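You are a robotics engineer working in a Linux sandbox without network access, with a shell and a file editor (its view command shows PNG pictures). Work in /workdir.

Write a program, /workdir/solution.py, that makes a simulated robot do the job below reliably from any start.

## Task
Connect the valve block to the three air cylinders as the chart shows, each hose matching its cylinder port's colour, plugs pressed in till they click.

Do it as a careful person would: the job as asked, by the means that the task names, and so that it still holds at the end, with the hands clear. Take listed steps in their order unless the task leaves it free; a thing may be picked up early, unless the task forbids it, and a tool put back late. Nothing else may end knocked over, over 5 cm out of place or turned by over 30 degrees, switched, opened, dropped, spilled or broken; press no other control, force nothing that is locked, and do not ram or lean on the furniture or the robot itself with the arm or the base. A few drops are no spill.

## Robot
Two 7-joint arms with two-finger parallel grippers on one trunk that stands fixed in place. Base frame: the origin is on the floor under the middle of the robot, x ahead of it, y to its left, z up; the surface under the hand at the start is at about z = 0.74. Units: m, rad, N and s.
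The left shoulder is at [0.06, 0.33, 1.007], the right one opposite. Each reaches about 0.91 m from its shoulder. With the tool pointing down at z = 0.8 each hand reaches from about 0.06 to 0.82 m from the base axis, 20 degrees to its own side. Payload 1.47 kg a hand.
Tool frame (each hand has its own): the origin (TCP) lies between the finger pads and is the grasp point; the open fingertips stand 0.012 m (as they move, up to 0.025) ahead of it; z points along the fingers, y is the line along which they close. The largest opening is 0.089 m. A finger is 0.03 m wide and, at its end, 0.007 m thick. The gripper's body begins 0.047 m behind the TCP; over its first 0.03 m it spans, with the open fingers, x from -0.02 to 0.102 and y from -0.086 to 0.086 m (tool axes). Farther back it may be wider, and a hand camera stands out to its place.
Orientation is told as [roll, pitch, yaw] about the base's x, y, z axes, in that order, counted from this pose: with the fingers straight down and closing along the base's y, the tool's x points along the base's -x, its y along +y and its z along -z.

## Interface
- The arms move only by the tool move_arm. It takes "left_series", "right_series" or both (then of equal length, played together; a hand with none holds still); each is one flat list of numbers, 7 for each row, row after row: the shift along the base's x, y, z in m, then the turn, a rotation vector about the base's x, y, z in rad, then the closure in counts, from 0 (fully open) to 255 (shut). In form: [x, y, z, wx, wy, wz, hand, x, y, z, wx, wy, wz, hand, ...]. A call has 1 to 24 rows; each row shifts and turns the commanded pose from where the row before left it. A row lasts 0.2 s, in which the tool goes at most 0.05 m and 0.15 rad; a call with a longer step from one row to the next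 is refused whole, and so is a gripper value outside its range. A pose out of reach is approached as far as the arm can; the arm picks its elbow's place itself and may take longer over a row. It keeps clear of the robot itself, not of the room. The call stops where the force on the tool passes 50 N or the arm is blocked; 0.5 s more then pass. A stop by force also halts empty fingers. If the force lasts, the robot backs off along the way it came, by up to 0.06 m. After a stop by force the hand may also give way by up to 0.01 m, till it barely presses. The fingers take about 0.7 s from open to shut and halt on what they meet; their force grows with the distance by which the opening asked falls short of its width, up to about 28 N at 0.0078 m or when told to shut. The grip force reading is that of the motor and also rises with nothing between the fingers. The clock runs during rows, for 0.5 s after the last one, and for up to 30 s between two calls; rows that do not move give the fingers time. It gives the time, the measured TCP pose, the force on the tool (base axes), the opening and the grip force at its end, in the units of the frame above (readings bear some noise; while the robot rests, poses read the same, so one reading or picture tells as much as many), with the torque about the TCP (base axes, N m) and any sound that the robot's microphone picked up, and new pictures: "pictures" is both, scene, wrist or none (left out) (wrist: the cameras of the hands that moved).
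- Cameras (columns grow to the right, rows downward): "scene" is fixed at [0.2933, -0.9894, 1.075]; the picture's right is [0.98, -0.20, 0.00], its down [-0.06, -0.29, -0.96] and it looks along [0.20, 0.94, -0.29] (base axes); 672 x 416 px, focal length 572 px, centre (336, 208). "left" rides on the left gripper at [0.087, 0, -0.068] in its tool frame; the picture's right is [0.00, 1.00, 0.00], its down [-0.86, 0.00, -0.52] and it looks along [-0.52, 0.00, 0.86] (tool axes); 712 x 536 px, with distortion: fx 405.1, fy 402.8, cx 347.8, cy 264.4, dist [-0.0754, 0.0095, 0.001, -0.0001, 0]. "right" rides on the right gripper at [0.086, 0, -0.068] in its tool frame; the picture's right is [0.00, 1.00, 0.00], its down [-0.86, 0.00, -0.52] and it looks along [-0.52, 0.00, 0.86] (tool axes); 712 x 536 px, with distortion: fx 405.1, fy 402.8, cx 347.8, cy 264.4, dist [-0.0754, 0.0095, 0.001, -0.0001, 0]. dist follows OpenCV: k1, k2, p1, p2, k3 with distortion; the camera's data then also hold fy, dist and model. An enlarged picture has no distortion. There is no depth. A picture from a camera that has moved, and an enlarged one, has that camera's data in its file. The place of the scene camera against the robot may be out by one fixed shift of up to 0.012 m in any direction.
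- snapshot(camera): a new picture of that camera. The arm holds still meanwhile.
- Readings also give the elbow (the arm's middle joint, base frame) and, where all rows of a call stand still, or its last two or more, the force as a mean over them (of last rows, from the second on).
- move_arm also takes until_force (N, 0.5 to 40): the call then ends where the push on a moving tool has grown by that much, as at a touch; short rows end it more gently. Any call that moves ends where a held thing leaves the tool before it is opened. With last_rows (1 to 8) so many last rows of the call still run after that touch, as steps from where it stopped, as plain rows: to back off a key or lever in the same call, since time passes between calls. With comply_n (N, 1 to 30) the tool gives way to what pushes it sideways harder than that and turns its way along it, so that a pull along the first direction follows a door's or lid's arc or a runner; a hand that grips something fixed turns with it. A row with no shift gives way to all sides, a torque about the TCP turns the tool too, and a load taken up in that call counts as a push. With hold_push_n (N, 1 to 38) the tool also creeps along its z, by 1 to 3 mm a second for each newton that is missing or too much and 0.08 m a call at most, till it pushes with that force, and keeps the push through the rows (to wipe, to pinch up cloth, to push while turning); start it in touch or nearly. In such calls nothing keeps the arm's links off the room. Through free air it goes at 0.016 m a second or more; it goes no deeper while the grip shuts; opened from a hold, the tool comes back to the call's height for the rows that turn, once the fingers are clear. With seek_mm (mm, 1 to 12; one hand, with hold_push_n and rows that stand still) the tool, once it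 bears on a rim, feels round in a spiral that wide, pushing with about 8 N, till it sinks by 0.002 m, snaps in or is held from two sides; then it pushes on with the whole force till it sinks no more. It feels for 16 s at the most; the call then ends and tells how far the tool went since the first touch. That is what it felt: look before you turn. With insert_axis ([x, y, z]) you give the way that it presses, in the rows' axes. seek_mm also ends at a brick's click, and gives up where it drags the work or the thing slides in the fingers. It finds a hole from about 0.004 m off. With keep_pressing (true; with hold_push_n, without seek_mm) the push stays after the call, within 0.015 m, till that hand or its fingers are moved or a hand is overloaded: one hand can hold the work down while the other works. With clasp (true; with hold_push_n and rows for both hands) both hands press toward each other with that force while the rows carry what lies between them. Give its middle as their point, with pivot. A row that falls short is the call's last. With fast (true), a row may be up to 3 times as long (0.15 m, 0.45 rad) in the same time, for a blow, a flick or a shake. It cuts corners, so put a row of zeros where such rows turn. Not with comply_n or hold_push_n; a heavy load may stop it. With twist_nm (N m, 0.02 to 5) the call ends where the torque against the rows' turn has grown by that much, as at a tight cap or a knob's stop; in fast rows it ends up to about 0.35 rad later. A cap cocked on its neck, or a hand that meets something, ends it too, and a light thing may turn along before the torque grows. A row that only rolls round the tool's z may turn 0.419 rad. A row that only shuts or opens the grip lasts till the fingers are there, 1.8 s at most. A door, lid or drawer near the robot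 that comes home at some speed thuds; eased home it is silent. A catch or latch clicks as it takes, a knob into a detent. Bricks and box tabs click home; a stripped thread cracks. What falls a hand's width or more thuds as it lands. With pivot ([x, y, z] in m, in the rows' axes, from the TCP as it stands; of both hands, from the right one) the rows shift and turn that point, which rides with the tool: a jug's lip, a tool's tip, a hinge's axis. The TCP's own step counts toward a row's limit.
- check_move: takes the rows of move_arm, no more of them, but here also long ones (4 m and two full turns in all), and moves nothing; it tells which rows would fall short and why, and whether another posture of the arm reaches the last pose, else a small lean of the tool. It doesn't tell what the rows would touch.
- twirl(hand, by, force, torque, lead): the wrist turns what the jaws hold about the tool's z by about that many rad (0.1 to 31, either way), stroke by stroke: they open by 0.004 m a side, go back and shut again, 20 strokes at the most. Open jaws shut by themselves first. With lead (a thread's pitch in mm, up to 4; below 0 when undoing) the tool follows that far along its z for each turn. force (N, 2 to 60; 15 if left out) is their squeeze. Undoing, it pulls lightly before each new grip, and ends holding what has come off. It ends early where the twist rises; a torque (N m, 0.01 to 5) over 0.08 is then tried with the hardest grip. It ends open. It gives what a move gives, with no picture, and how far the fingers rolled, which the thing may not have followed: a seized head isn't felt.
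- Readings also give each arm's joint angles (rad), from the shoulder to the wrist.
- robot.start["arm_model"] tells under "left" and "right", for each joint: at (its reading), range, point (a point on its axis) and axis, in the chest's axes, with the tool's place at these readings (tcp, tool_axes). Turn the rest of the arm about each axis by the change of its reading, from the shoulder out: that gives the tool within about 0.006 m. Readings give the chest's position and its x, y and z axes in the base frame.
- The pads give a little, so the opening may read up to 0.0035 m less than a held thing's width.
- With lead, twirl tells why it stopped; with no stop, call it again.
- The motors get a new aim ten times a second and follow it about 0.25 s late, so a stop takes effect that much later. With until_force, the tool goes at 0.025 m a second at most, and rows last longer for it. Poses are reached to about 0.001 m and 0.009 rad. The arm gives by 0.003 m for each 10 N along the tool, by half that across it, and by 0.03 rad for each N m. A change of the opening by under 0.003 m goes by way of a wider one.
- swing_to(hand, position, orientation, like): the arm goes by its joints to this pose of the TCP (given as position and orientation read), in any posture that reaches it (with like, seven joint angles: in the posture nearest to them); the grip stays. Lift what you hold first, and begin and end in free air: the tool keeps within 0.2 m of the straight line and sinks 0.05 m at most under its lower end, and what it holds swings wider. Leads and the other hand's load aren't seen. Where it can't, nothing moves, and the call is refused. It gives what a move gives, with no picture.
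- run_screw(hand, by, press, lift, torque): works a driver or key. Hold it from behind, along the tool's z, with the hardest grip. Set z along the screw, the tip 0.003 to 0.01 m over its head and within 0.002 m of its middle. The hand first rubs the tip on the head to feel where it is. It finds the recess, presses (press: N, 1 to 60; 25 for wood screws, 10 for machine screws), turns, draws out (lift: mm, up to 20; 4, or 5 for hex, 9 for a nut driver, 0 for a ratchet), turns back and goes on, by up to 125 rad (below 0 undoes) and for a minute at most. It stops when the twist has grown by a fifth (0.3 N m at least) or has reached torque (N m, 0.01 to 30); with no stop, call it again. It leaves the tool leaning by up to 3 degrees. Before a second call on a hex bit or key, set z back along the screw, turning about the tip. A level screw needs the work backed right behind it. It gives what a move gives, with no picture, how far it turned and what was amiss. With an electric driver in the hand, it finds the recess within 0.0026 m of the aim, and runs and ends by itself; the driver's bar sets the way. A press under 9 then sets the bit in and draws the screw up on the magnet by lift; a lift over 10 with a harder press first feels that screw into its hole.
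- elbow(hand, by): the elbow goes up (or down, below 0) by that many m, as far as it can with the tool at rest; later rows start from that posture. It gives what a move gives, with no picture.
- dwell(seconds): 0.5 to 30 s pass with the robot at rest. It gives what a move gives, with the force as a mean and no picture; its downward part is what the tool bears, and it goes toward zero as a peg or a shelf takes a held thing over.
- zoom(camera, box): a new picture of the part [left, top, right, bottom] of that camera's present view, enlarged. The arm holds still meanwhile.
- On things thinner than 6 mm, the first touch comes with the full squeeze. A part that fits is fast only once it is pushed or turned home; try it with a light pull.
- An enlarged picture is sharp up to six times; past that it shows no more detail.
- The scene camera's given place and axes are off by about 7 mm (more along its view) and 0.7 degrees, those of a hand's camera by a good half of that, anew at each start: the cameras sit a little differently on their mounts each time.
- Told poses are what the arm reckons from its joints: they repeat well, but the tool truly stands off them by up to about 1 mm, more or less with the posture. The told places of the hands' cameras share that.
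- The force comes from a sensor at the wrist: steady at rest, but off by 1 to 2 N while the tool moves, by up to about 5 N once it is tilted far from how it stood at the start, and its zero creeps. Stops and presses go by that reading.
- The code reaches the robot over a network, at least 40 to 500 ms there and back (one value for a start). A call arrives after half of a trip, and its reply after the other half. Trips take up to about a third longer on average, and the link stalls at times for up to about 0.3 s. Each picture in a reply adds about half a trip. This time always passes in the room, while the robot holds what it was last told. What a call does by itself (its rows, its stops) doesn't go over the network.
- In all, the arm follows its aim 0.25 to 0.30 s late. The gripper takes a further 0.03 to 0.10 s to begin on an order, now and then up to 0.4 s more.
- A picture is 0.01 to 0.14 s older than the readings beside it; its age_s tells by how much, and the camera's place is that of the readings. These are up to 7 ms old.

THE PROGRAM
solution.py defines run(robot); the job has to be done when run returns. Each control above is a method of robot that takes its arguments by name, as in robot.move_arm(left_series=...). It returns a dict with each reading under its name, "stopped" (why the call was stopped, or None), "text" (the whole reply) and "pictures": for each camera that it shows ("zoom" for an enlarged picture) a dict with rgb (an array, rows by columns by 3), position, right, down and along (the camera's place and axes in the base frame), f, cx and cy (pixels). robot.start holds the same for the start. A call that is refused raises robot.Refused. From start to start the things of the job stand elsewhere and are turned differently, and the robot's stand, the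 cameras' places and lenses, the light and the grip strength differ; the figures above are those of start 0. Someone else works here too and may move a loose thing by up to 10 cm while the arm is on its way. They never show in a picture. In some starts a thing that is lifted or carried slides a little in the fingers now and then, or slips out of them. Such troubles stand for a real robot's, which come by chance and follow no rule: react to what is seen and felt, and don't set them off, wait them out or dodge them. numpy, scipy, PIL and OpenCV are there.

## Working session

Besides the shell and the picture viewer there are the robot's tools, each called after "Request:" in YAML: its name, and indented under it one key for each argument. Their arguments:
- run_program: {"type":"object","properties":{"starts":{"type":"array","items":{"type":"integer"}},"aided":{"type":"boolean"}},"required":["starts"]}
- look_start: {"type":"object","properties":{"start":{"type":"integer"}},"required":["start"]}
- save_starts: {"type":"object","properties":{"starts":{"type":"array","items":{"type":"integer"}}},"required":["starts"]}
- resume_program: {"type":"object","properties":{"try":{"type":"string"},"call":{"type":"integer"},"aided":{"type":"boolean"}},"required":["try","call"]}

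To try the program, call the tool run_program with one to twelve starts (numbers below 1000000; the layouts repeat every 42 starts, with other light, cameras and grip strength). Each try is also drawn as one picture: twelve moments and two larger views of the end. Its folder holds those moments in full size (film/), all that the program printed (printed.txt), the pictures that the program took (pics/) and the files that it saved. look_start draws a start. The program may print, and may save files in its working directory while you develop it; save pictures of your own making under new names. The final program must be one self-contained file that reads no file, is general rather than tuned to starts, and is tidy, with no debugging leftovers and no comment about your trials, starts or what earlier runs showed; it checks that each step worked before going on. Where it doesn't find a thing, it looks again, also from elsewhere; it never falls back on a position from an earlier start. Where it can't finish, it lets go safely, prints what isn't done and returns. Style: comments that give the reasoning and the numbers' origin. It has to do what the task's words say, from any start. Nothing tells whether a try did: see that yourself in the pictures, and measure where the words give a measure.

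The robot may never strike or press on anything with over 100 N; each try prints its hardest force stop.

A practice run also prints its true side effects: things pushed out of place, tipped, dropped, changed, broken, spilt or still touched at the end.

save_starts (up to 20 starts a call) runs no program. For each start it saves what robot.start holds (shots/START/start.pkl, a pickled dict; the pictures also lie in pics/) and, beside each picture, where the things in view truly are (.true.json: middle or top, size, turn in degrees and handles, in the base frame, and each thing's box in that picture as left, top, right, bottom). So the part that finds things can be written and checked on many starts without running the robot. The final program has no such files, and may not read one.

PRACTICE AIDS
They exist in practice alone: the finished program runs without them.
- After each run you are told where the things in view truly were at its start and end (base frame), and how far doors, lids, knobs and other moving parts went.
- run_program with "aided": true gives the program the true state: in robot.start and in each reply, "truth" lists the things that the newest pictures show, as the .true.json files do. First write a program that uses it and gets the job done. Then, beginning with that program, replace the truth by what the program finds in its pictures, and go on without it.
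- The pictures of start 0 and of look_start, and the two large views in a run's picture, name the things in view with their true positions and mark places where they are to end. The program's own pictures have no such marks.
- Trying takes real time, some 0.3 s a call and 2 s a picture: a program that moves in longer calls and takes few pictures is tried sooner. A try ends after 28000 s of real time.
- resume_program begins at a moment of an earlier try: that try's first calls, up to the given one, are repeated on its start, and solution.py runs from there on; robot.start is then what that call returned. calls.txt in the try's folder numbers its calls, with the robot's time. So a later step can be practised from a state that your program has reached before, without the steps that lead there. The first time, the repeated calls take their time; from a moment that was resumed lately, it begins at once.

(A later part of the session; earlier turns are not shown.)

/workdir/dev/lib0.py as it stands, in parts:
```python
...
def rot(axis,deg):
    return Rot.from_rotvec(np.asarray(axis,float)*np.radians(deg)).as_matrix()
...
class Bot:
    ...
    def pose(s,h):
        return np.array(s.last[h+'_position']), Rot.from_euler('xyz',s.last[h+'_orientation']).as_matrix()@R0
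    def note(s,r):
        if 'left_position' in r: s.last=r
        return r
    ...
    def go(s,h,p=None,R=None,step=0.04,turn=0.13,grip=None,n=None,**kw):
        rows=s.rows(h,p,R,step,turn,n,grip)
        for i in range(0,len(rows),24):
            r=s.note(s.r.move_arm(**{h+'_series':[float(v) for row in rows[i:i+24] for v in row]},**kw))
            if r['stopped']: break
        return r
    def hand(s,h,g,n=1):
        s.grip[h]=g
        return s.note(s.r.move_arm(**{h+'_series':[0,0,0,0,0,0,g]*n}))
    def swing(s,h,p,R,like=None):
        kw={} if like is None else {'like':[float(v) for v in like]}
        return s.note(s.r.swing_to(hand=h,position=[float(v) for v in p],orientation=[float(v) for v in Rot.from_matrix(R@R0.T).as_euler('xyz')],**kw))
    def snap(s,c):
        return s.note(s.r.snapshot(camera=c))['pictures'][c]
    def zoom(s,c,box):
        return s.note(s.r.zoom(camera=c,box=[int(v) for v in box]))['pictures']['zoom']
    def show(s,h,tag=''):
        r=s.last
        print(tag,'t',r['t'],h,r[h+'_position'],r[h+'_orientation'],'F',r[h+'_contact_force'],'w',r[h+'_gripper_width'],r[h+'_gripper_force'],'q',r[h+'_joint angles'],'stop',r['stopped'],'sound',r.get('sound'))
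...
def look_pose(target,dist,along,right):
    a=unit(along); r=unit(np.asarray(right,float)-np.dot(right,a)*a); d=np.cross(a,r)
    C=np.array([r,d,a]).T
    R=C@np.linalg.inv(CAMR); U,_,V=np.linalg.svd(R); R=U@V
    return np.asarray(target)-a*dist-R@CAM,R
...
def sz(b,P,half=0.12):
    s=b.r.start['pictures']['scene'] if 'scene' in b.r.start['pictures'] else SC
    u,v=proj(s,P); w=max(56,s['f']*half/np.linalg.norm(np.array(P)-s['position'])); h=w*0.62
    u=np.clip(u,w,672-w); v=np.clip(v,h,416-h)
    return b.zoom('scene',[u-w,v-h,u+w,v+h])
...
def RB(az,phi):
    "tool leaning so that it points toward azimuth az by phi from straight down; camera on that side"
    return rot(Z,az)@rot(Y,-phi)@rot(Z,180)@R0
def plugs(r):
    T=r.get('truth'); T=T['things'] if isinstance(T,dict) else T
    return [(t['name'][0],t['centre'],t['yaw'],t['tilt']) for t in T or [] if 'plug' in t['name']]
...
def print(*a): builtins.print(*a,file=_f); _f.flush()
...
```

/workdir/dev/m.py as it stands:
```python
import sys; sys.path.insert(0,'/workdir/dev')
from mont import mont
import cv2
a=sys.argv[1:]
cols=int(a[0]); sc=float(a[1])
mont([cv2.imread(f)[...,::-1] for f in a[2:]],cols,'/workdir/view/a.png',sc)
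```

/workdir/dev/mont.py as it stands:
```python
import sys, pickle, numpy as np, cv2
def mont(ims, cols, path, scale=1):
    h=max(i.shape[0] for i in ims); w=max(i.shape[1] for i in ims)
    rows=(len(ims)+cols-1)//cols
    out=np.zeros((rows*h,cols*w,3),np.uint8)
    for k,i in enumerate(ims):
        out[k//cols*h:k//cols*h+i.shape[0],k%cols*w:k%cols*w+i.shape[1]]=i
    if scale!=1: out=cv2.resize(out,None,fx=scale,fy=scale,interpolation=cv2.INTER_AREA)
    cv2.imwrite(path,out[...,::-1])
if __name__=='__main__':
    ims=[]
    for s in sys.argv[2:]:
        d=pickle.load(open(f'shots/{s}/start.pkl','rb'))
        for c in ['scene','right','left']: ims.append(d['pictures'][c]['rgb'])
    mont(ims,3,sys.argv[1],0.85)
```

View /workdir/view/a.png

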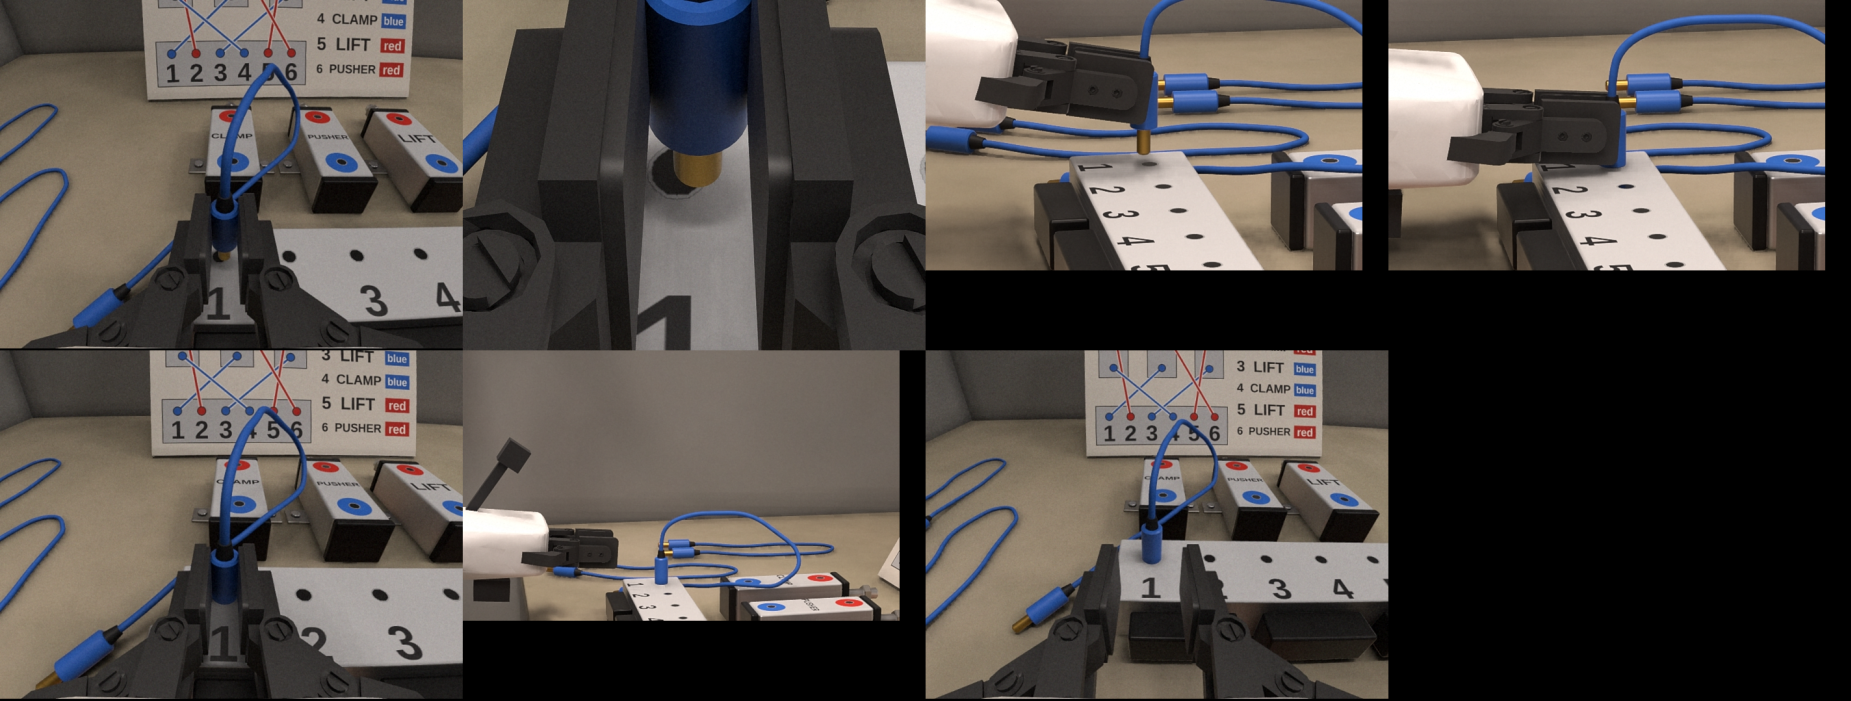

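```bash
cd /workdir; cat >> dev/lib0.py <<'E'
def pick(b,h,C,yaw,tilt=90,th=10,op=178):
    az=yaw+90; d=np.radians(90-tilt); t=np.radians(th)
    u=rot(Z,az)@np.array([-np.cos(d),0,-np.sin(d)]); R=RB(az,-th)
    face=np.array(C)+0.007*u
    # lowest corner 1 mm over the table; leading corner 1.5 mm behind the barrel face
    lead=R@[-0.015,0,0.025]; low=min(lead[2],(R@[0.015,0,0.025])[2])
    e=rot(Z,az)@X; p=face.copy(); p[2]=0.7412-low
    p+=e*((-0.0015-(p+lead-face)@u)/(e@u))
    b.go(h,p+[0,0,0.06],R,grip=op); b.go(h,p,R,step=0.015); b.show(h,'open'); b.hand(h,255); b.show(h,'picked')
    p,R=b.pose(h)
    return R.T@(face+0.014*u-p),R.T@u
def upright(u,az):
    return RB(az,np.degrees(np.arctan2(-u[0],u[2])))
def insert(b,h,tip,u,port,az,via=0.1):
    port=np.array(port); R=upright(u,az)
    p,Rn=b.pose(h); b.go(h,p+[0,0,via],step=0.03)
    b.go(h,port+[0,0,0.07]-R@tip,R,step=0.03,turn=0.1); b.show(h,'above')
    b.go(h,port+[0,0,0.006]-R@tip,R,step=0.02); b.go(h,port+[0,0,0.003]-R@tip,R); pic=b.snap(h); sz(b,port,0.15); print([p for p in plugs(b.last) if p[3]<60])
    r=b.note(b.r.move_arm(**{h+'_series':[0,0,0,0,0,0,255]*3},hold_push_n=16,seek_mm=5,insert_axis=[0,0,-1])); b.show(h,'seek'); print([l for l in r['text'].split('\n') if 'went' in l or 'heard' in l or 'mean' in l])
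    b.hand(h,185); p,R=b.pose(h); b.go(h,p-0.03*R[:,2]+[0,0,0.0]); p,R=b.pose(h); b.go(h,p-0.08*R[:,2]+[0,0,0.05]); b.snap(h); sz(b,[0.55,0,0.83],0.28); print(plugs(b.last))
VALVE={k:[0.478,0.100-0.041*(k-1),0.78] for k in range(1,7)}
CYL={(n,c):[x,y,0.78] for n,y in(('C',0.091),('P',-0.0025),('L',-0.096)) for c,x in(('b',0.5685),('r',0.6485))}
E
cat > dev/e4.py <<'E'
def run(robot):
    b=Bot(robot)
    b.go('right',[0.35,-0.35,1.0],RB(90,0));b.go('right',None,RB(0,0))
    h='left'
    b.go(h,[0.464,0.3,0.95],RB(-90,0)); b.go(h,None,RB(0,0),grip=175); b.show(h)
    tip,u=pick(b,h,[0.457,0.201,0.747],-89,90,35); print(tip,u); b.snap(h); sz(b,[0.5,0.2,0.78],0.15)
    insert(b,h,tip,u,CYL['L','b'],-35)
    b.go(h,[0.35,0.35,1.0],RB(0,0))
    h='right'
    tip,u=pick(b,h,[0.439,-0.185,0.747],-112,90,35); print(tip,u); b.snap(h); sz(b,[0.5,-0.2,0.78],0.15)
    insert(b,h,tip,u,CYL['C','r'],30)
    b.go(h,[0.42,-0.1,1.05],RB(0,25)); b.snap(h)
E
cat dev/lib0.py dev/e4.py > solution.py
```

```text
(no output)
```

Request:
run_program:
  starts: [0]
  aided: true

```text
start 0: the program ran to its end; ended at 93 s after 41 calls; force stops 0; side effects: none; picture: runs/008_start0/film.png
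truly, at the start (base frame, m): blue air hose middle [0.583, 0.226, 0.743]; blue hose plug middle [0.457, 0.248, 0.747], turned -89.0 degrees; blue hose plug middle [0.457, 0.201, 0.747], turned -89.0 degrees; red air hose middle [0.549, -0.248, 0.743]; red hose plug middle [0.439, -0.185, 0.747], turned -112.0 degrees; red hose plug middle [0.421, -0.229, 0.747], turned -112.0 degrees; blue air hose middle [0.514, 0.286, 0.743]; blue hose plug middle [0.407, 0.339, 0.747], turned -121.0 degrees; blue hose plug middle [0.383, 0.299, 0.747], turned -121.0 degrees; blue air hose middle [0.67, 0.376, 0.743]; blue hose plug middle [0.545, 0.407, 0.747], turned -93.0 degrees; blue hose plug middle [0.543, 0.36, 0.747], turned -93.0 degrees; red air hose middle [0.7, -0.346, 0.743]; red hose plug middle [0.584, -0.293, 0.747], turned -104.0 degrees; red hose plug middle [0.572, -0.338, 0.747], turned -104.0 degrees; red air hose middle [0.599, -0.531, 0.743]
truly, at the end (base frame, m): blue air hose middle [0.617, 0.021, 0.82]; blue hose plug middle [0.525, 0.169, 0.751], turned -154.0 degrees; blue hose plug middle [0.57, -0.1, 0.789], turned -125.0 degrees; red air hose middle [0.683, -0.036, 0.823]; red hose plug middle [0.65, 0.09, 0.787], turned -61.0 degrees; red hose plug middle [0.566, -0.157, 0.751], turned -56.0 degrees; blue air hose middle [0.514, 0.286, 0.743]; blue hose plug middle [0.407, 0.339, 0.747], turned -121.0 degrees; blue hose plug middle [0.383, 0.299, 0.747], turned -121.0 degrees; blue air hose middle [0.67, 0.376, 0.743]; blue hose plug middle [0.545, 0.407, 0.747], turned -93.0 degrees; blue hose plug middle [0.543, 0.36, 0.747], turned -93.0 degrees; red air hose middle [0.7, -0.346, 0.743]; red hose plug middle [0.584, -0.293, 0.747],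 turned -104.0 degrees; red hose plug middle [0.572, -0.338, 0.747], turned -104.0 degrees; red air hose middle [0.599, -0.531, 0.743]
```

```bash
cd /workdir; R=$(ls -d runs/* | tail -1); cat $R/log.txt | cut -c1-400; python3 dev/m.py 4 0.65 $(ls $R/pics/*.png | grep -v 000_ )
```

```text
 t 14.2 left [0.4643, 0.2999, 0.9503] [-0.003, 0.002, 3.142] F [0.0, -0.1, -0.4] w 0.0276 0.0 q [0.22, -0.195, -0.136, 2.299, -0.035, 1.037, 0.103] stop None sound None
open t 18.0 left [0.4781, 0.2015, 0.7709] [0.003, -0.607, -3.126] F [-0.3, 0.1, 0.5] w 0.0268 0.1 q [0.286, 0.642, -0.073, 1.737, 0.182, 1.363, 0.14] stop None sound None
picked t 19.4 left [0.4777, 0.2015, 0.7707] [0.003, -0.605, -3.126] F [-0.3, 0.2, 0.3] w 0.014 28.1 q [0.288, 0.641, -0.073, 1.74, 0.182, 1.361, 0.14] stop None sound None
[-2.08229889e-02  8.66160030e-05  4.32141148e-02] [-8.22500674e-01  1.54348768e-04  5.68764114e-01]
above t 27.1 left [0.5492, -0.0821, 0.893] [-0.003, 0.967, 2.531] F [0.2, 0.8, -0.8] w 0.014 27.9 q [1.119, 0.496, -0.442, 2.239, -0.042, -0.51, 0.269] stop None sound None
[('b', [0.569, -0.096, 0.804], -126.0, 1)]
seek t 50.9 left [0.55, -0.0872, 0.8043] [-0.005, 1.07, 2.585] F [0.3, 0.6, 0.1] w 0.014 27.9 q [1.127, 0.84, -0.387, 2.145, 0.169, -0.812, 0.281] stop stopped in row 3 (left hand): it sank and bears again, or is held from two sides; the commanded pose is now the measured one sound None
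['left_mean force: [0.22, 0.54, 7.63]', 'right_mean force: [-0.06, 0.02, 0.0]', 'the left tool went since the first touch: [0.0001, -0.005, -0.0167]']
[('b', [0.524, 0.169, 0.751], -147.0, 67), ('b', [0.57, -0.1, 0.789], -125.0, 1), ('r', [0.439, -0.185, 0.747], -112.0, 90), ('r', [0.421, -0.229, 0.747], -112.0, 90), ('b', [0.407, 0.339, 0.747], -121.0, 90), ('b', [0.383, 0.299, 0.747], -121.0, 90), ('b', [0.545, 0.407, 0.747], -93.0, 90), ('b', [0.543, 0.36, 0.747], -93.0, 90), ('r', [0.584, -0.293, 0.747], -104.0, 90), ('r', [0.572, -0.338, 0.
open t 65.8 right [0.4587, -0.1918, 0.7703] [-0.002, -0.612, 2.759] F [0.2, 0.2, -0.3] w 0.0264 0.0 q [0.562, 0.597, -0.438, 1.895, 0.543, 1.323, 0.202] stop None sound None
picked t 67.1 right [0.4587, -0.1917, 0.7703] [0.009, -0.611, 2.752] F [0.1, 0.1, 0.0] w 0.014 28.1 q [0.565, 0.599, -0.438, 1.892, 0.538, 1.325, 0.211] stop None sound None
[-0.02084435  0.00101492  0.04305716] [-8.19061805e-01  4.56930799e-04  5.73705108e-01]
above t 74.9 right [0.6281, 0.0799, 0.8923] [-0.004, 0.962, -2.613] F [0.1, -0.4, 0.0] w 0.014 27.6 q [0.813, 0.604, -0.157, 1.983, 0.187, -0.394, -0.012] stop None sound None
[('b', [0.57, -0.1, 0.789], -125.0, 1), ('r', [0.649, 0.091, 0.805], -61.0, 1)]
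seek t 83.7 right [0.6286, 0.0793, 0.8058] [0.019, 1.023, -2.614] F [1.7, -0.3, 0.9] w 0.014 27.3 q [0.789, 0.859, -0.11, 1.911, 0.232, -0.641, -0.016] stop stopped in row 3 (right hand): it sank and bears again, or is held from two sides; the commanded pose is now the measured one sound None
['left_mean force: [-0.01, -0.19, 0.04]', 'right_mean force: [-0.61, -2.1, 7.07]', 'the right tool went since the first touch: [-0.0008, -0.0003, -0.0137]', 'heard: snap']
[('b', [0.525, 0.169, 0.751], -154.0, 67), ('b', [0.57, -0.1, 0.789], -125.0, 1), ('r', [0.65, 0.09, 0.787], -61.0, 0), ('r', [0.566, -0.157, 0.751], -56.0, 67), ('b', [0.407, 0.339, 0.747], -121.0, 90), ('b', [0.383, 0.299, 0.747], -121.0, 90), ('b', [0.545, 0.407, 0.747], -93.0, 90), ('b', [0.543, 0.36, 0.747], -93.0, 90), ('r', [0.584, -0.293, 0.747], -104.0, 90), ('r', [0.572, -0.338, 0.747], 
```

View /workdir/view/a.png

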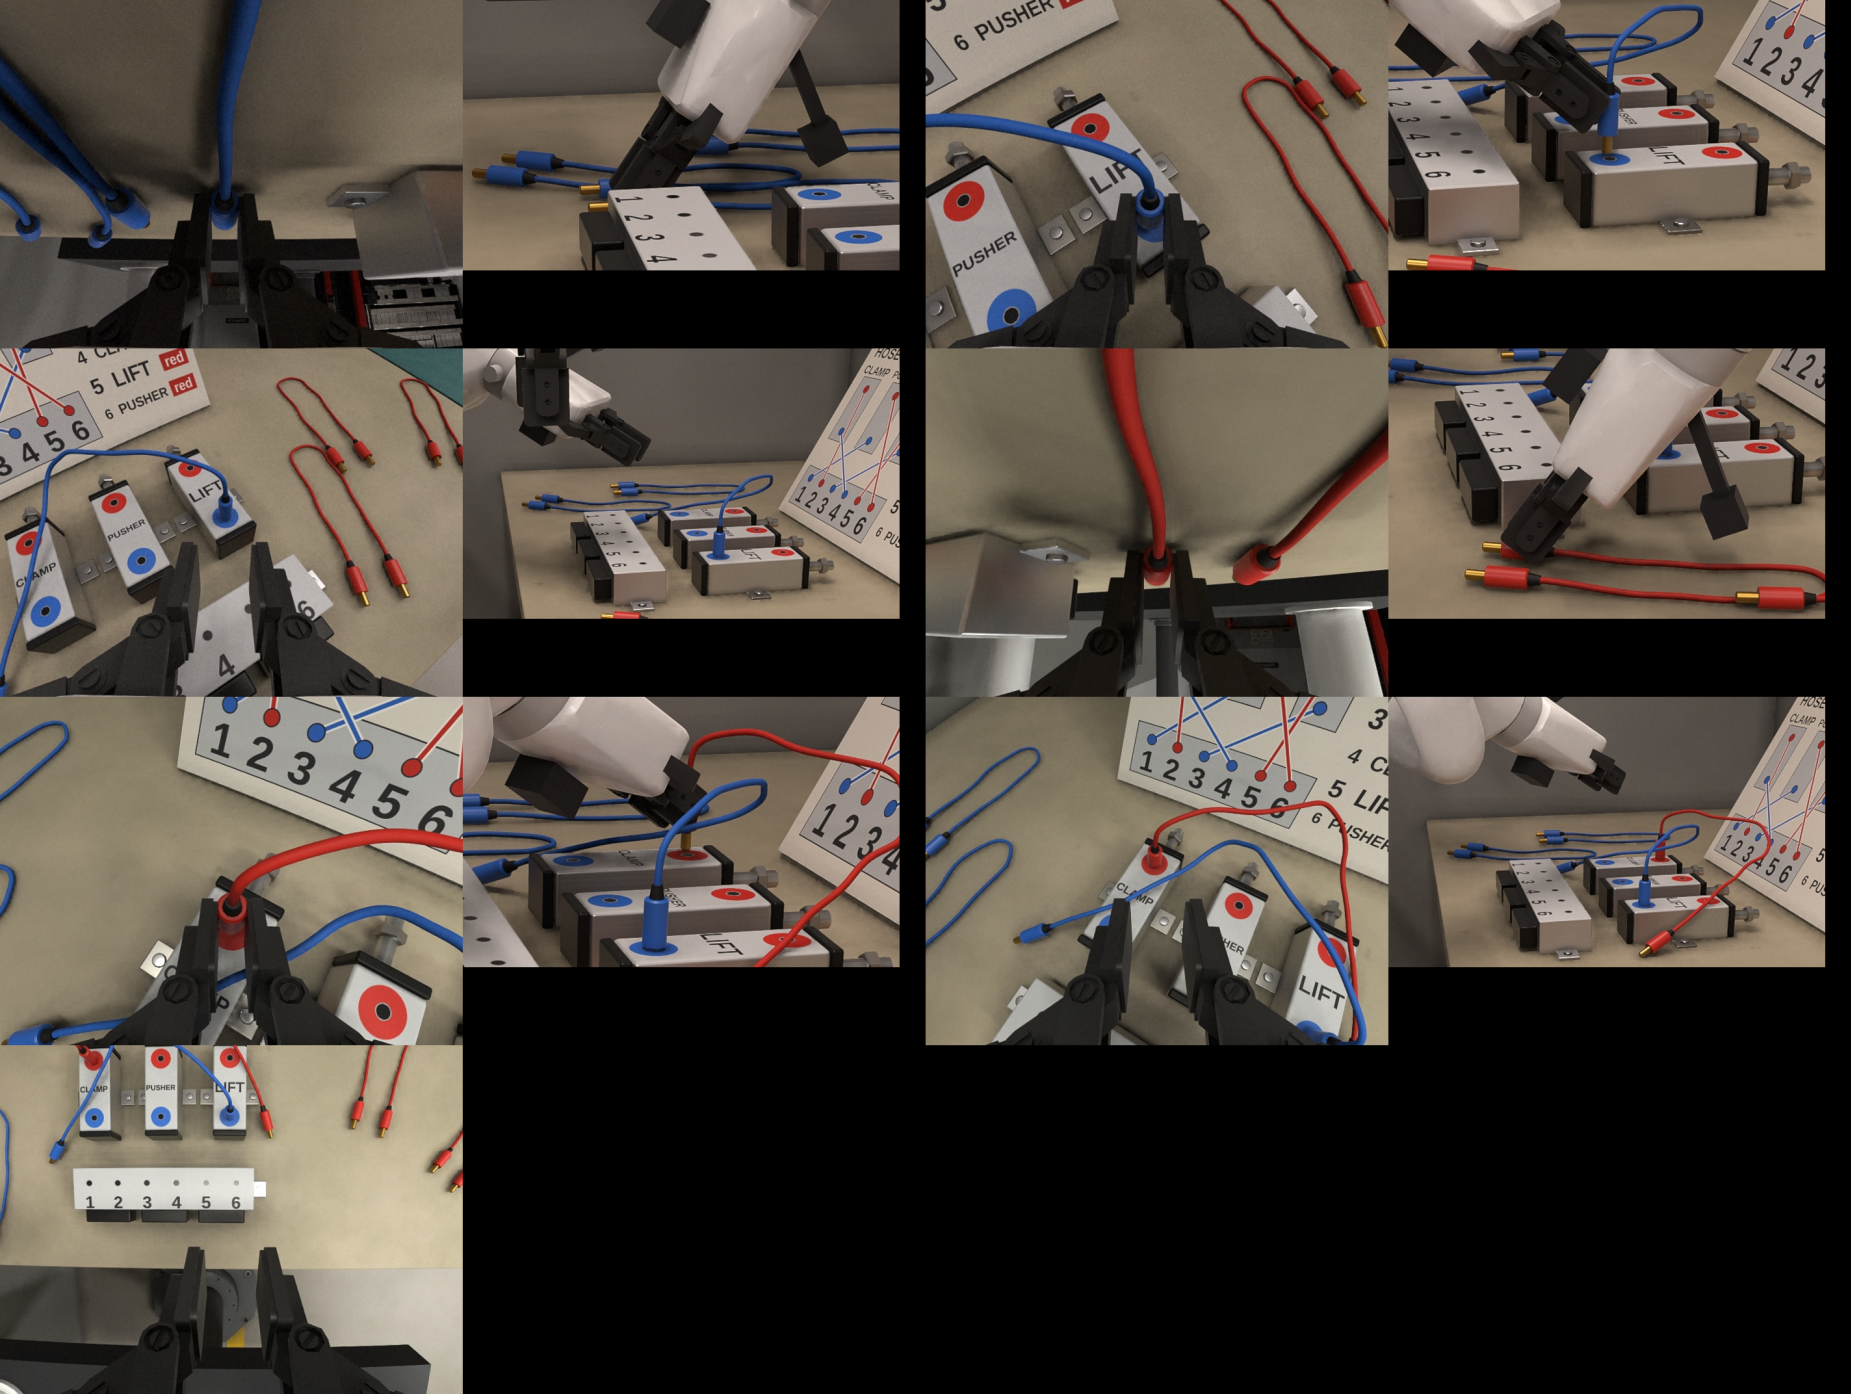

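```bash
cd /workdir; cat > dev/e5.py <<'E'
def run(robot):
    b=Bot(robot)
    b.go('right',[0.35,-0.35,1.0],RB(0,0))
    h='left'
    b.go(h,[0.5,0.2,0.95],RB(-64,0))
    tip,u=pick(b,h,[0.525,0.169,0.751],-154,67,0); print(tip,u); pic=b.snap(h); b.zoom(h,[348-89,310-50,348+89,310+84]); sz(b,[0.5,0.2,0.78],0.15)
    p,R=b.pose(h); b.go(h,p+[-0.03,0,0.08],step=0.03)
    insert(b,h,tip,u,VALVE[3],-10,0.02)
    b.go(h,[0.35,0.35,1.0],RB(0,0))
    h='right'
    b.go(h,[0.52,-0.17,0.95],RB(30,0))
    tip,u=pick(b,h,[0.566,-0.157,0.751],-56,67,0); print(tip,u)
    p,R=b.pose(h); b.go(h,p+[-0.03,0,0.08],step=0.03)
    insert(b,h,tip,u,VALVE[2],15,0.02)
    b.go(h,[0.5,-0.05,1.02],RB(0,15)); b.snap(h)
    tip,u=pick(b,h,[0.572,-0.338,0.747],-104,90,35); print(tip,u)
    p,R=b.pose(h); b.go(h,p+[-0.0,0,0.05],step=0.03); b.zoom(h,[348-89,310-50,348+89,310+84])
    insert(b,h,tip,u,CYL['P','r'],25,0.05)
    b.go(h,[0.5,-0.05,1.02],RB(0,15)); b.snap(h)
E
cat dev/lib0.py dev/e5.py > solution.py
```

```text
(no output)
```

Request:
resume_program:
  try: "008_start0"
  call: 41
  aided: true

```text
start 0: the program ran to its end; ended at 222 s after 60 calls; force stops 1, the hardest at 60 N; side effects: none; picture: runs/009_start0/film.png
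truly, at the start (base frame, m): blue air hose middle [0.583, 0.226, 0.743]; blue hose plug middle [0.457, 0.248, 0.747], turned -89.0 degrees; blue hose plug middle [0.457, 0.201, 0.747], turned -89.0 degrees; red air hose middle [0.549, -0.248, 0.743]; red hose plug middle [0.439, -0.185, 0.747], turned -112.0 degrees; red hose plug middle [0.421, -0.229, 0.747], turned -112.0 degrees; blue air hose middle [0.514, 0.286, 0.743]; blue hose plug middle [0.407, 0.339, 0.747], turned -121.0 degrees; blue hose plug middle [0.383, 0.299, 0.747], turned -121.0 degrees; blue air hose middle [0.67, 0.376, 0.743]; blue hose plug middle [0.545, 0.407, 0.747], turned -93.0 degrees; blue hose plug middle [0.543, 0.36, 0.747], turned -93.0 degrees; red air hose middle [0.7, -0.346, 0.743]; red hose plug middle [0.584, -0.293, 0.747], turned -104.0 degrees; red hose plug middle [0.572, -0.338, 0.747], turned -104.0 degrees; red air hose middle [0.599, -0.531, 0.743]
truly, at the end (base frame, m): blue air hose middle [0.617, 0.023, 0.815]; blue hose plug middle [0.516, 0.167, 0.751], turned -146.0 degrees; blue hose plug middle [0.57, -0.099, 0.789], turned -124.0 degrees; red air hose middle [0.602, -0.003, 0.842]; red hose plug middle [0.65, 0.09, 0.787], turned -62.0 degrees; red hose plug middle [0.441, 0.007, 0.787], turned -102.0 degrees; blue air hose middle [0.514, 0.286, 0.743]; blue hose plug middle [0.407, 0.339, 0.747], turned -121.0 degrees; blue hose plug middle [0.383, 0.299, 0.747], turned -121.0 degrees; blue air hose middle [0.67, 0.376, 0.743]; blue hose plug middle [0.545, 0.407, 0.747], turned -93.0 degrees; blue hose plug middle [0.543, 0.36, 0.747], turned -93.0 degrees; red air hose middle [0.7, -0.346, 0.743]; red hose plug middle [0.584, -0.293, 0.747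], turned -104.0 degrees; red hose plug middle [0.572, -0.338, 0.747], turned -104.0 degrees; red air hose middle [0.599, -0.531, 0.743]
```

```bash
cd /workdir; R=$(ls -d runs/* | tail -1); cat $R/log.txt | cut -c1-250; python3 dev/m.py 4 0.65 $(ls $R/pics/*.png | grep -v 000_ | tail -18)
```

```text
open t 101.9 left [0.5262, 0.1589, 0.7864] [-0.011, 0.002, 2.035] F [0.1, -0.2, 0.2] w 0.0268 0.0 q [2.806, -1.585, -1.491, 1.531, 1.543, -1.649, -3.054] stop None sound None
picked t 103.2 left [0.5263, 0.1591, 0.7867] [-0.012, 0.002, 2.035] F [0.0, -0.3, 0.5] w 0.0 22.1 q [2.806, -1.583, -1.491, 1.532, 1.543, -1.649, -3.053] stop None sound None
[-0.0288517  -0.00294488  0.04388624] [-0.92123452 -0.00492246  0.38897651]
above t 111.9 left [0.4527, 0.0297, 0.8935] [-0.068, 1.1, 2.85] F [0.1, 0.7, 0.0] w 0.0 22.8 q [3.06, -1.045, -1.876, 2.45, 0.782, -1.649, -0.883] stop None sound None
[('b', [0.57, -0.1, 0.789], -125.0, 1), ('r', [0.65, 0.09, 0.787], -61.0, 0)]
seek t 128.4 left [0.4546, 0.0317, 0.8815] [-0.07, 1.1, 2.85] F [0.4, 0.5, 0.0] w 0.0 22.7 q [3.07, -1.063, -1.915, 2.45, 0.749, -1.653, -0.866] stop None sound None
['left_mean force: [0.23, 0.48, 0.17]', 'right_mean force: [-0.2, -0.12, 0.03]']
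[('b', [0.515, 0.166, 0.751], -139.0, 67), ('b', [0.57, -0.1, 0.789], -125.0, 1), ('r', [0.65, 0.09, 0.787], -61.0, 0), ('r', [0.566, -0.157, 0.751], -56.0, 67), ('b', [0.407, 0.339, 0.747], -121.0, 90), ('b', [0.383, 0.299, 0.747], -121.0, 90), ('b'
open t 145.2 right [0.5764, -0.1501, 0.7661] [-0.002, 0.007, -2.55] F [-0.3, -1.2, 0.6] w 0.0268 0.1 q [3.039, -1.325, -1.97, 1.086, 1.983, -1.342, -2.848] stop None sound None
picked t 146.8 right [0.5764, -0.1501, 0.7664] [-0.003, 0.009, -2.55] F [-0.1, -1.0, -0.1] w 0.0137 28.2 q [3.037, -1.325, -1.969, 1.087, 1.983, -1.34, -2.847] stop None sound None
[-3.20223013e-02  3.25810910e-05  2.33181084e-02] [-0.92398258  0.00282195  0.38242414]
above t 153.0 right [0.4807, 0.0248, 0.8861] [0.04, 0.996, -2.794] F [-0.1, -0.6, 0.2] w 0.0137 28.5 q [3.06, -1.377, -1.665, 2.192, 0.71, -1.651, -1.318] stop None sound None
[('b', [0.57, -0.099, 0.789], -125.0, 2), ('r', [0.65, 0.09, 0.787], -61.0, 0), ('r', [0.487, 0.025, 0.861], -53.0, 10)]
seek t 169.5 right [0.4815, 0.0239, 0.8509] [0.037, 1.007, -2.791] F [-0.4, -0.2, 0.1] w 0.0137 28.6 q [3.068, -1.415, -1.759, 2.204, 0.62, -1.634, -1.262] stop None sound None
['left_mean force: [0.11, -0.11, -0.09]', 'right_mean force: [-0.21, -0.3, 0.02]']
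[('b', [0.516, 0.167, 0.751], -148.0, 67), ('b', [0.57, -0.099, 0.789], -125.0, 2), ('r', [0.65, 0.09, 0.787], -61.0, 0), ('r', [0.465, 0.016, 0.787], -106.0, 89), ('b', [0.407, 0.339, 0.747], -121.0, 90), ('b', [0.383, 0.299, 0.747], -121.0, 90), ('
open t 181.7 right [0.552, -0.2339, 0.8946] [-0.039, -0.259, 3.002] F [-0.2, -0.1, -0.3] w 0.0272 0.2 q [3.051, -1.141, -2.313, 0.735, 2.573, -1.665, -2.567] stop None sound None
picked t 183.2 right [0.5519, -0.234, 0.8944] [-0.037, -0.258, 3.002] F [0.0, -0.1, -0.2] w 0.0 21.0 q [3.051, -1.141, -2.313, 0.737, 2.573, -1.665, -2.567] stop None sound None
[0.05065234 0.10307355 0.13535921] [-0.96160201 -0.09510384  0.25744288]
above t 191.6 right [0.4776, 0.0242, 0.8372] [-0.042, 1.287, -2.74] F [0.3, -0.7, 0.1] w 0.0 22.0 q [3.056, -1.419, -2.016, 2.318, 0.155, -1.648, -1.086] stop None sound None
[('b', [0.57, -0.099, 0.789], -125.0, 2), ('r', [0.65, 0.09, 0.787], -62.0, 0)]
seek t 213.5 right [0.4766, 0.0423, 0.8029] [-0.056, 1.344, -2.742] F [0.8, -0.1, 7.5] w 0.0 0.0 q [3.063, -1.67, -2.002, 2.199, -0.08, -1.663, -1.244] stop None sound None
['left_mean force: [0.08, -0.22, -0.22]', 'right_mean force: [0.3, 0.16, 8.07]', 'the right tool went since the first touch: [-0.0049, 0.0038, -0.0006]']
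[('b', [0.516, 0.167, 0.751], -146.0, 68), ('b', [0.57, -0.099, 0.789], -124.0, 2), ('r', [0.65, 0.09, 0.787], -62.0, 0), ('r', [0.441, 0.007, 0.787], -102.0, 84), ('b', [0.407, 0.339, 0.747], -121.0, 90), ('b', [0.383, 0.299, 0.747], -121.0, 90), ('
```

View /workdir/view/a.png

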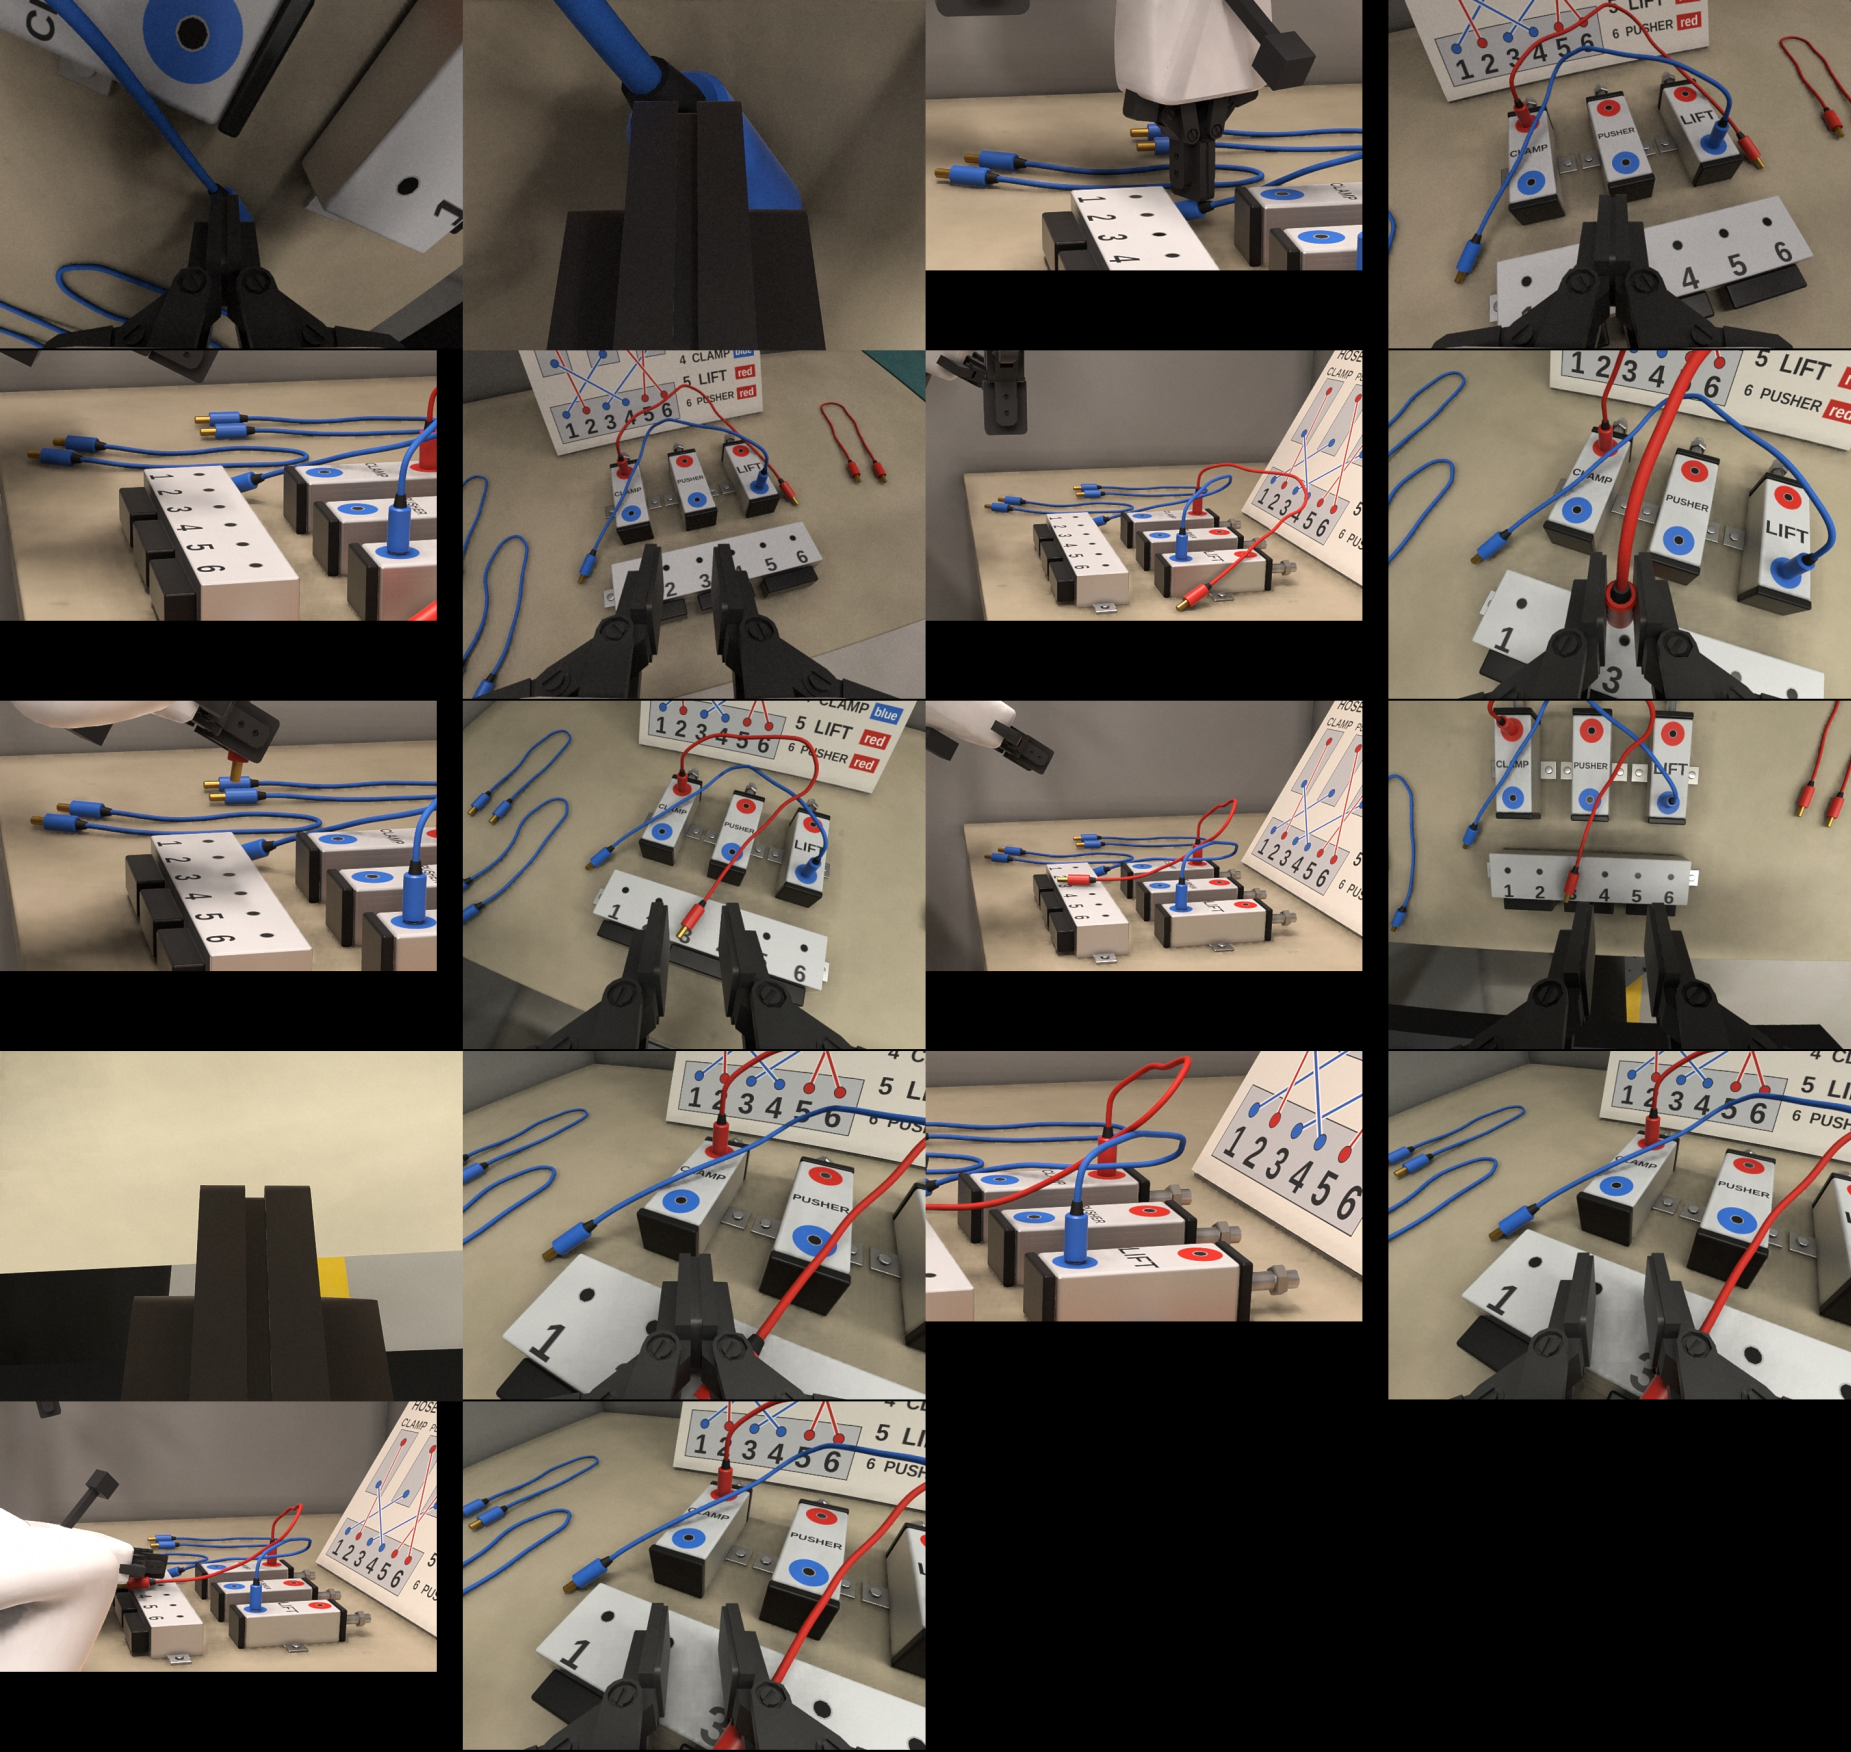

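```bash
cd /workdir; cat > dev/kin2.py <<'E'
def rodr(a,t):
    x,y,z=a; c,s=np.cos(t),np.sin(t); v=1-c
    return np.array([[c+x*x*v,x*y*v-z*s,x*z*v+y*s],[x*y*v+z*s,c+y*y*v,y*z*v-x*s],[x*z*v-y*s,y*z*v+x*s,c+z*z*v]])
class Kin:
    W=np.array([0,0,1.0,0,0.25,0,0.1])
    def __init__(s,start,h):
        m=start['arm_model'][h]; chest=np.array(start['chest position'])
        s.at=np.array(m['at']); s.lo,s.hi=np.array(m['range']).T
        s.pt=np.array(m['point'])+chest; s.ax=np.array(m['axis']); s.ax/=np.linalg.norm(s.ax,axis=1)[:,None]
        s.tcp=np.array(m['tcp'])+chest; s.R=np.array(m['tool_axes']).T
    def fk(s,q):
        R=np.eye(3); t=np.zeros(3); P=[];A=[]
        for i in range(7):
            p=R@s.pt[i]+t; a=R@s.ax[i]; P.append(p);A.append(a)
            D=rodr(a,q[i]-s.at[i]); R=D@R; t=D@(t-p)+p
        return R@s.tcp+t,R@s.R,np.array(P),np.array(A)
    def ik(s,p,R):
        d=p-0.25*R[:,2]-s.pt[0]
        q=np.array([np.arctan2(d[1],d[0])*s.ax[0,2],0.3,0,1.9,0,0.5,0])
        for i in range(60):
            tp,tR,P,A=s.fk(q)
            e=np.r_[p-tp,0.3*cv2.Rodrigues(R@tR.T)[0].ravel()]
            J=np.vstack([np.cross(A,tp-P).T,0.3*A.T])
            mu=max(1e-3*0.7**i,1e-6)
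            dq=np.linalg.solve(J.T@J+mu*np.diag(s.W+0.5),J.T@e-mu*s.W*q)
            q=np.clip(q+dq*min(1,0.4/max(1e-9,np.abs(dq).max())),s.lo+0.1,s.hi-0.1)
            if i>15 and np.abs(dq).max()<3e-3: break
        return q if np.linalg.norm(e)<1e-3 else None
E
cat > dev/e6.py <<'E'
def run(robot):
    b=Bot(robot); K={h:Kin(robot.start,h) for h in('left','right')}
    def sw(h,p,R):
        p=np.array(p); q=K[h].ik(p,R); t=b.last['t']; w=time.time()
        if q is None: print('no ik',p); return False
        try: b.swing(h,p,R,q)
        except robot.Refused as e: print('refused',e,p); return False
        a,Ra=b.pose(h)
        print(h,'dt %.1f real %.1f'%(b.last['t']-t,time.time()-w),'err mm',np.round((a-p)*1e3,1),'deg %.2f'%np.degrees(Rot.from_matrix(Ra@R.T).magnitude()),np.round(q,2),'dq',np.round(np.array(b.last[h+'_joint angles'])-q,2),b.last['stopped'])
        return True
    c=np.array([0.56,0,0.78])
    sw('right',[0.3,-0.4,1.05],RB(0,0))
    sw('left',[0.3,0.4,1.05],RB(0,0)); print(b.last['text'])
    for h,s in(('left',1),('right',-1)):
        for az,el,yaw,d in[(0,0,0,0.3),(0,35,0,0.25),(-60,30,-50,0.25),(60,25,30,0.25),(180,15,0,0.27),(-90,20,-70,0.3),(0,15,40,0.2)]:
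            al=rot(Z,az*s)@rot(Y,-el)@-Z
            p,R=look_pose(c-0.04*(rot(Z,yaw*s)@X),d,al,rot(Z,yaw*s)@-Y)
            if sw(h,p,R): b.snap(h)
        sw(h,[0.45,0.02*s,0.86],RB(-20*s,70))
        sw(h,[0.45,0.02*s,0.88],RB(-20*s,70))
        sw(h,[0.45,0.3*s,0.88],RB(-20*s,-30))
        sw(h,[0.3,0.4*s,1.05],RB(0,0))
    p,R=look_pose([0.9,0,0.85],0.45,[0.8,0,-0.6],-Y); sw('left',p,R); b.snap('left')
    p,R=look_pose([0.7,0.6,0.74],0.5,[0.5,0.5,-0.7],[0.7,-0.7,0]); sw('left',p,R); b.snap('left')
E
cat dev/lib0.py dev/kin2.py dev/e6.py > solution.py
```

```text
(no output)
```

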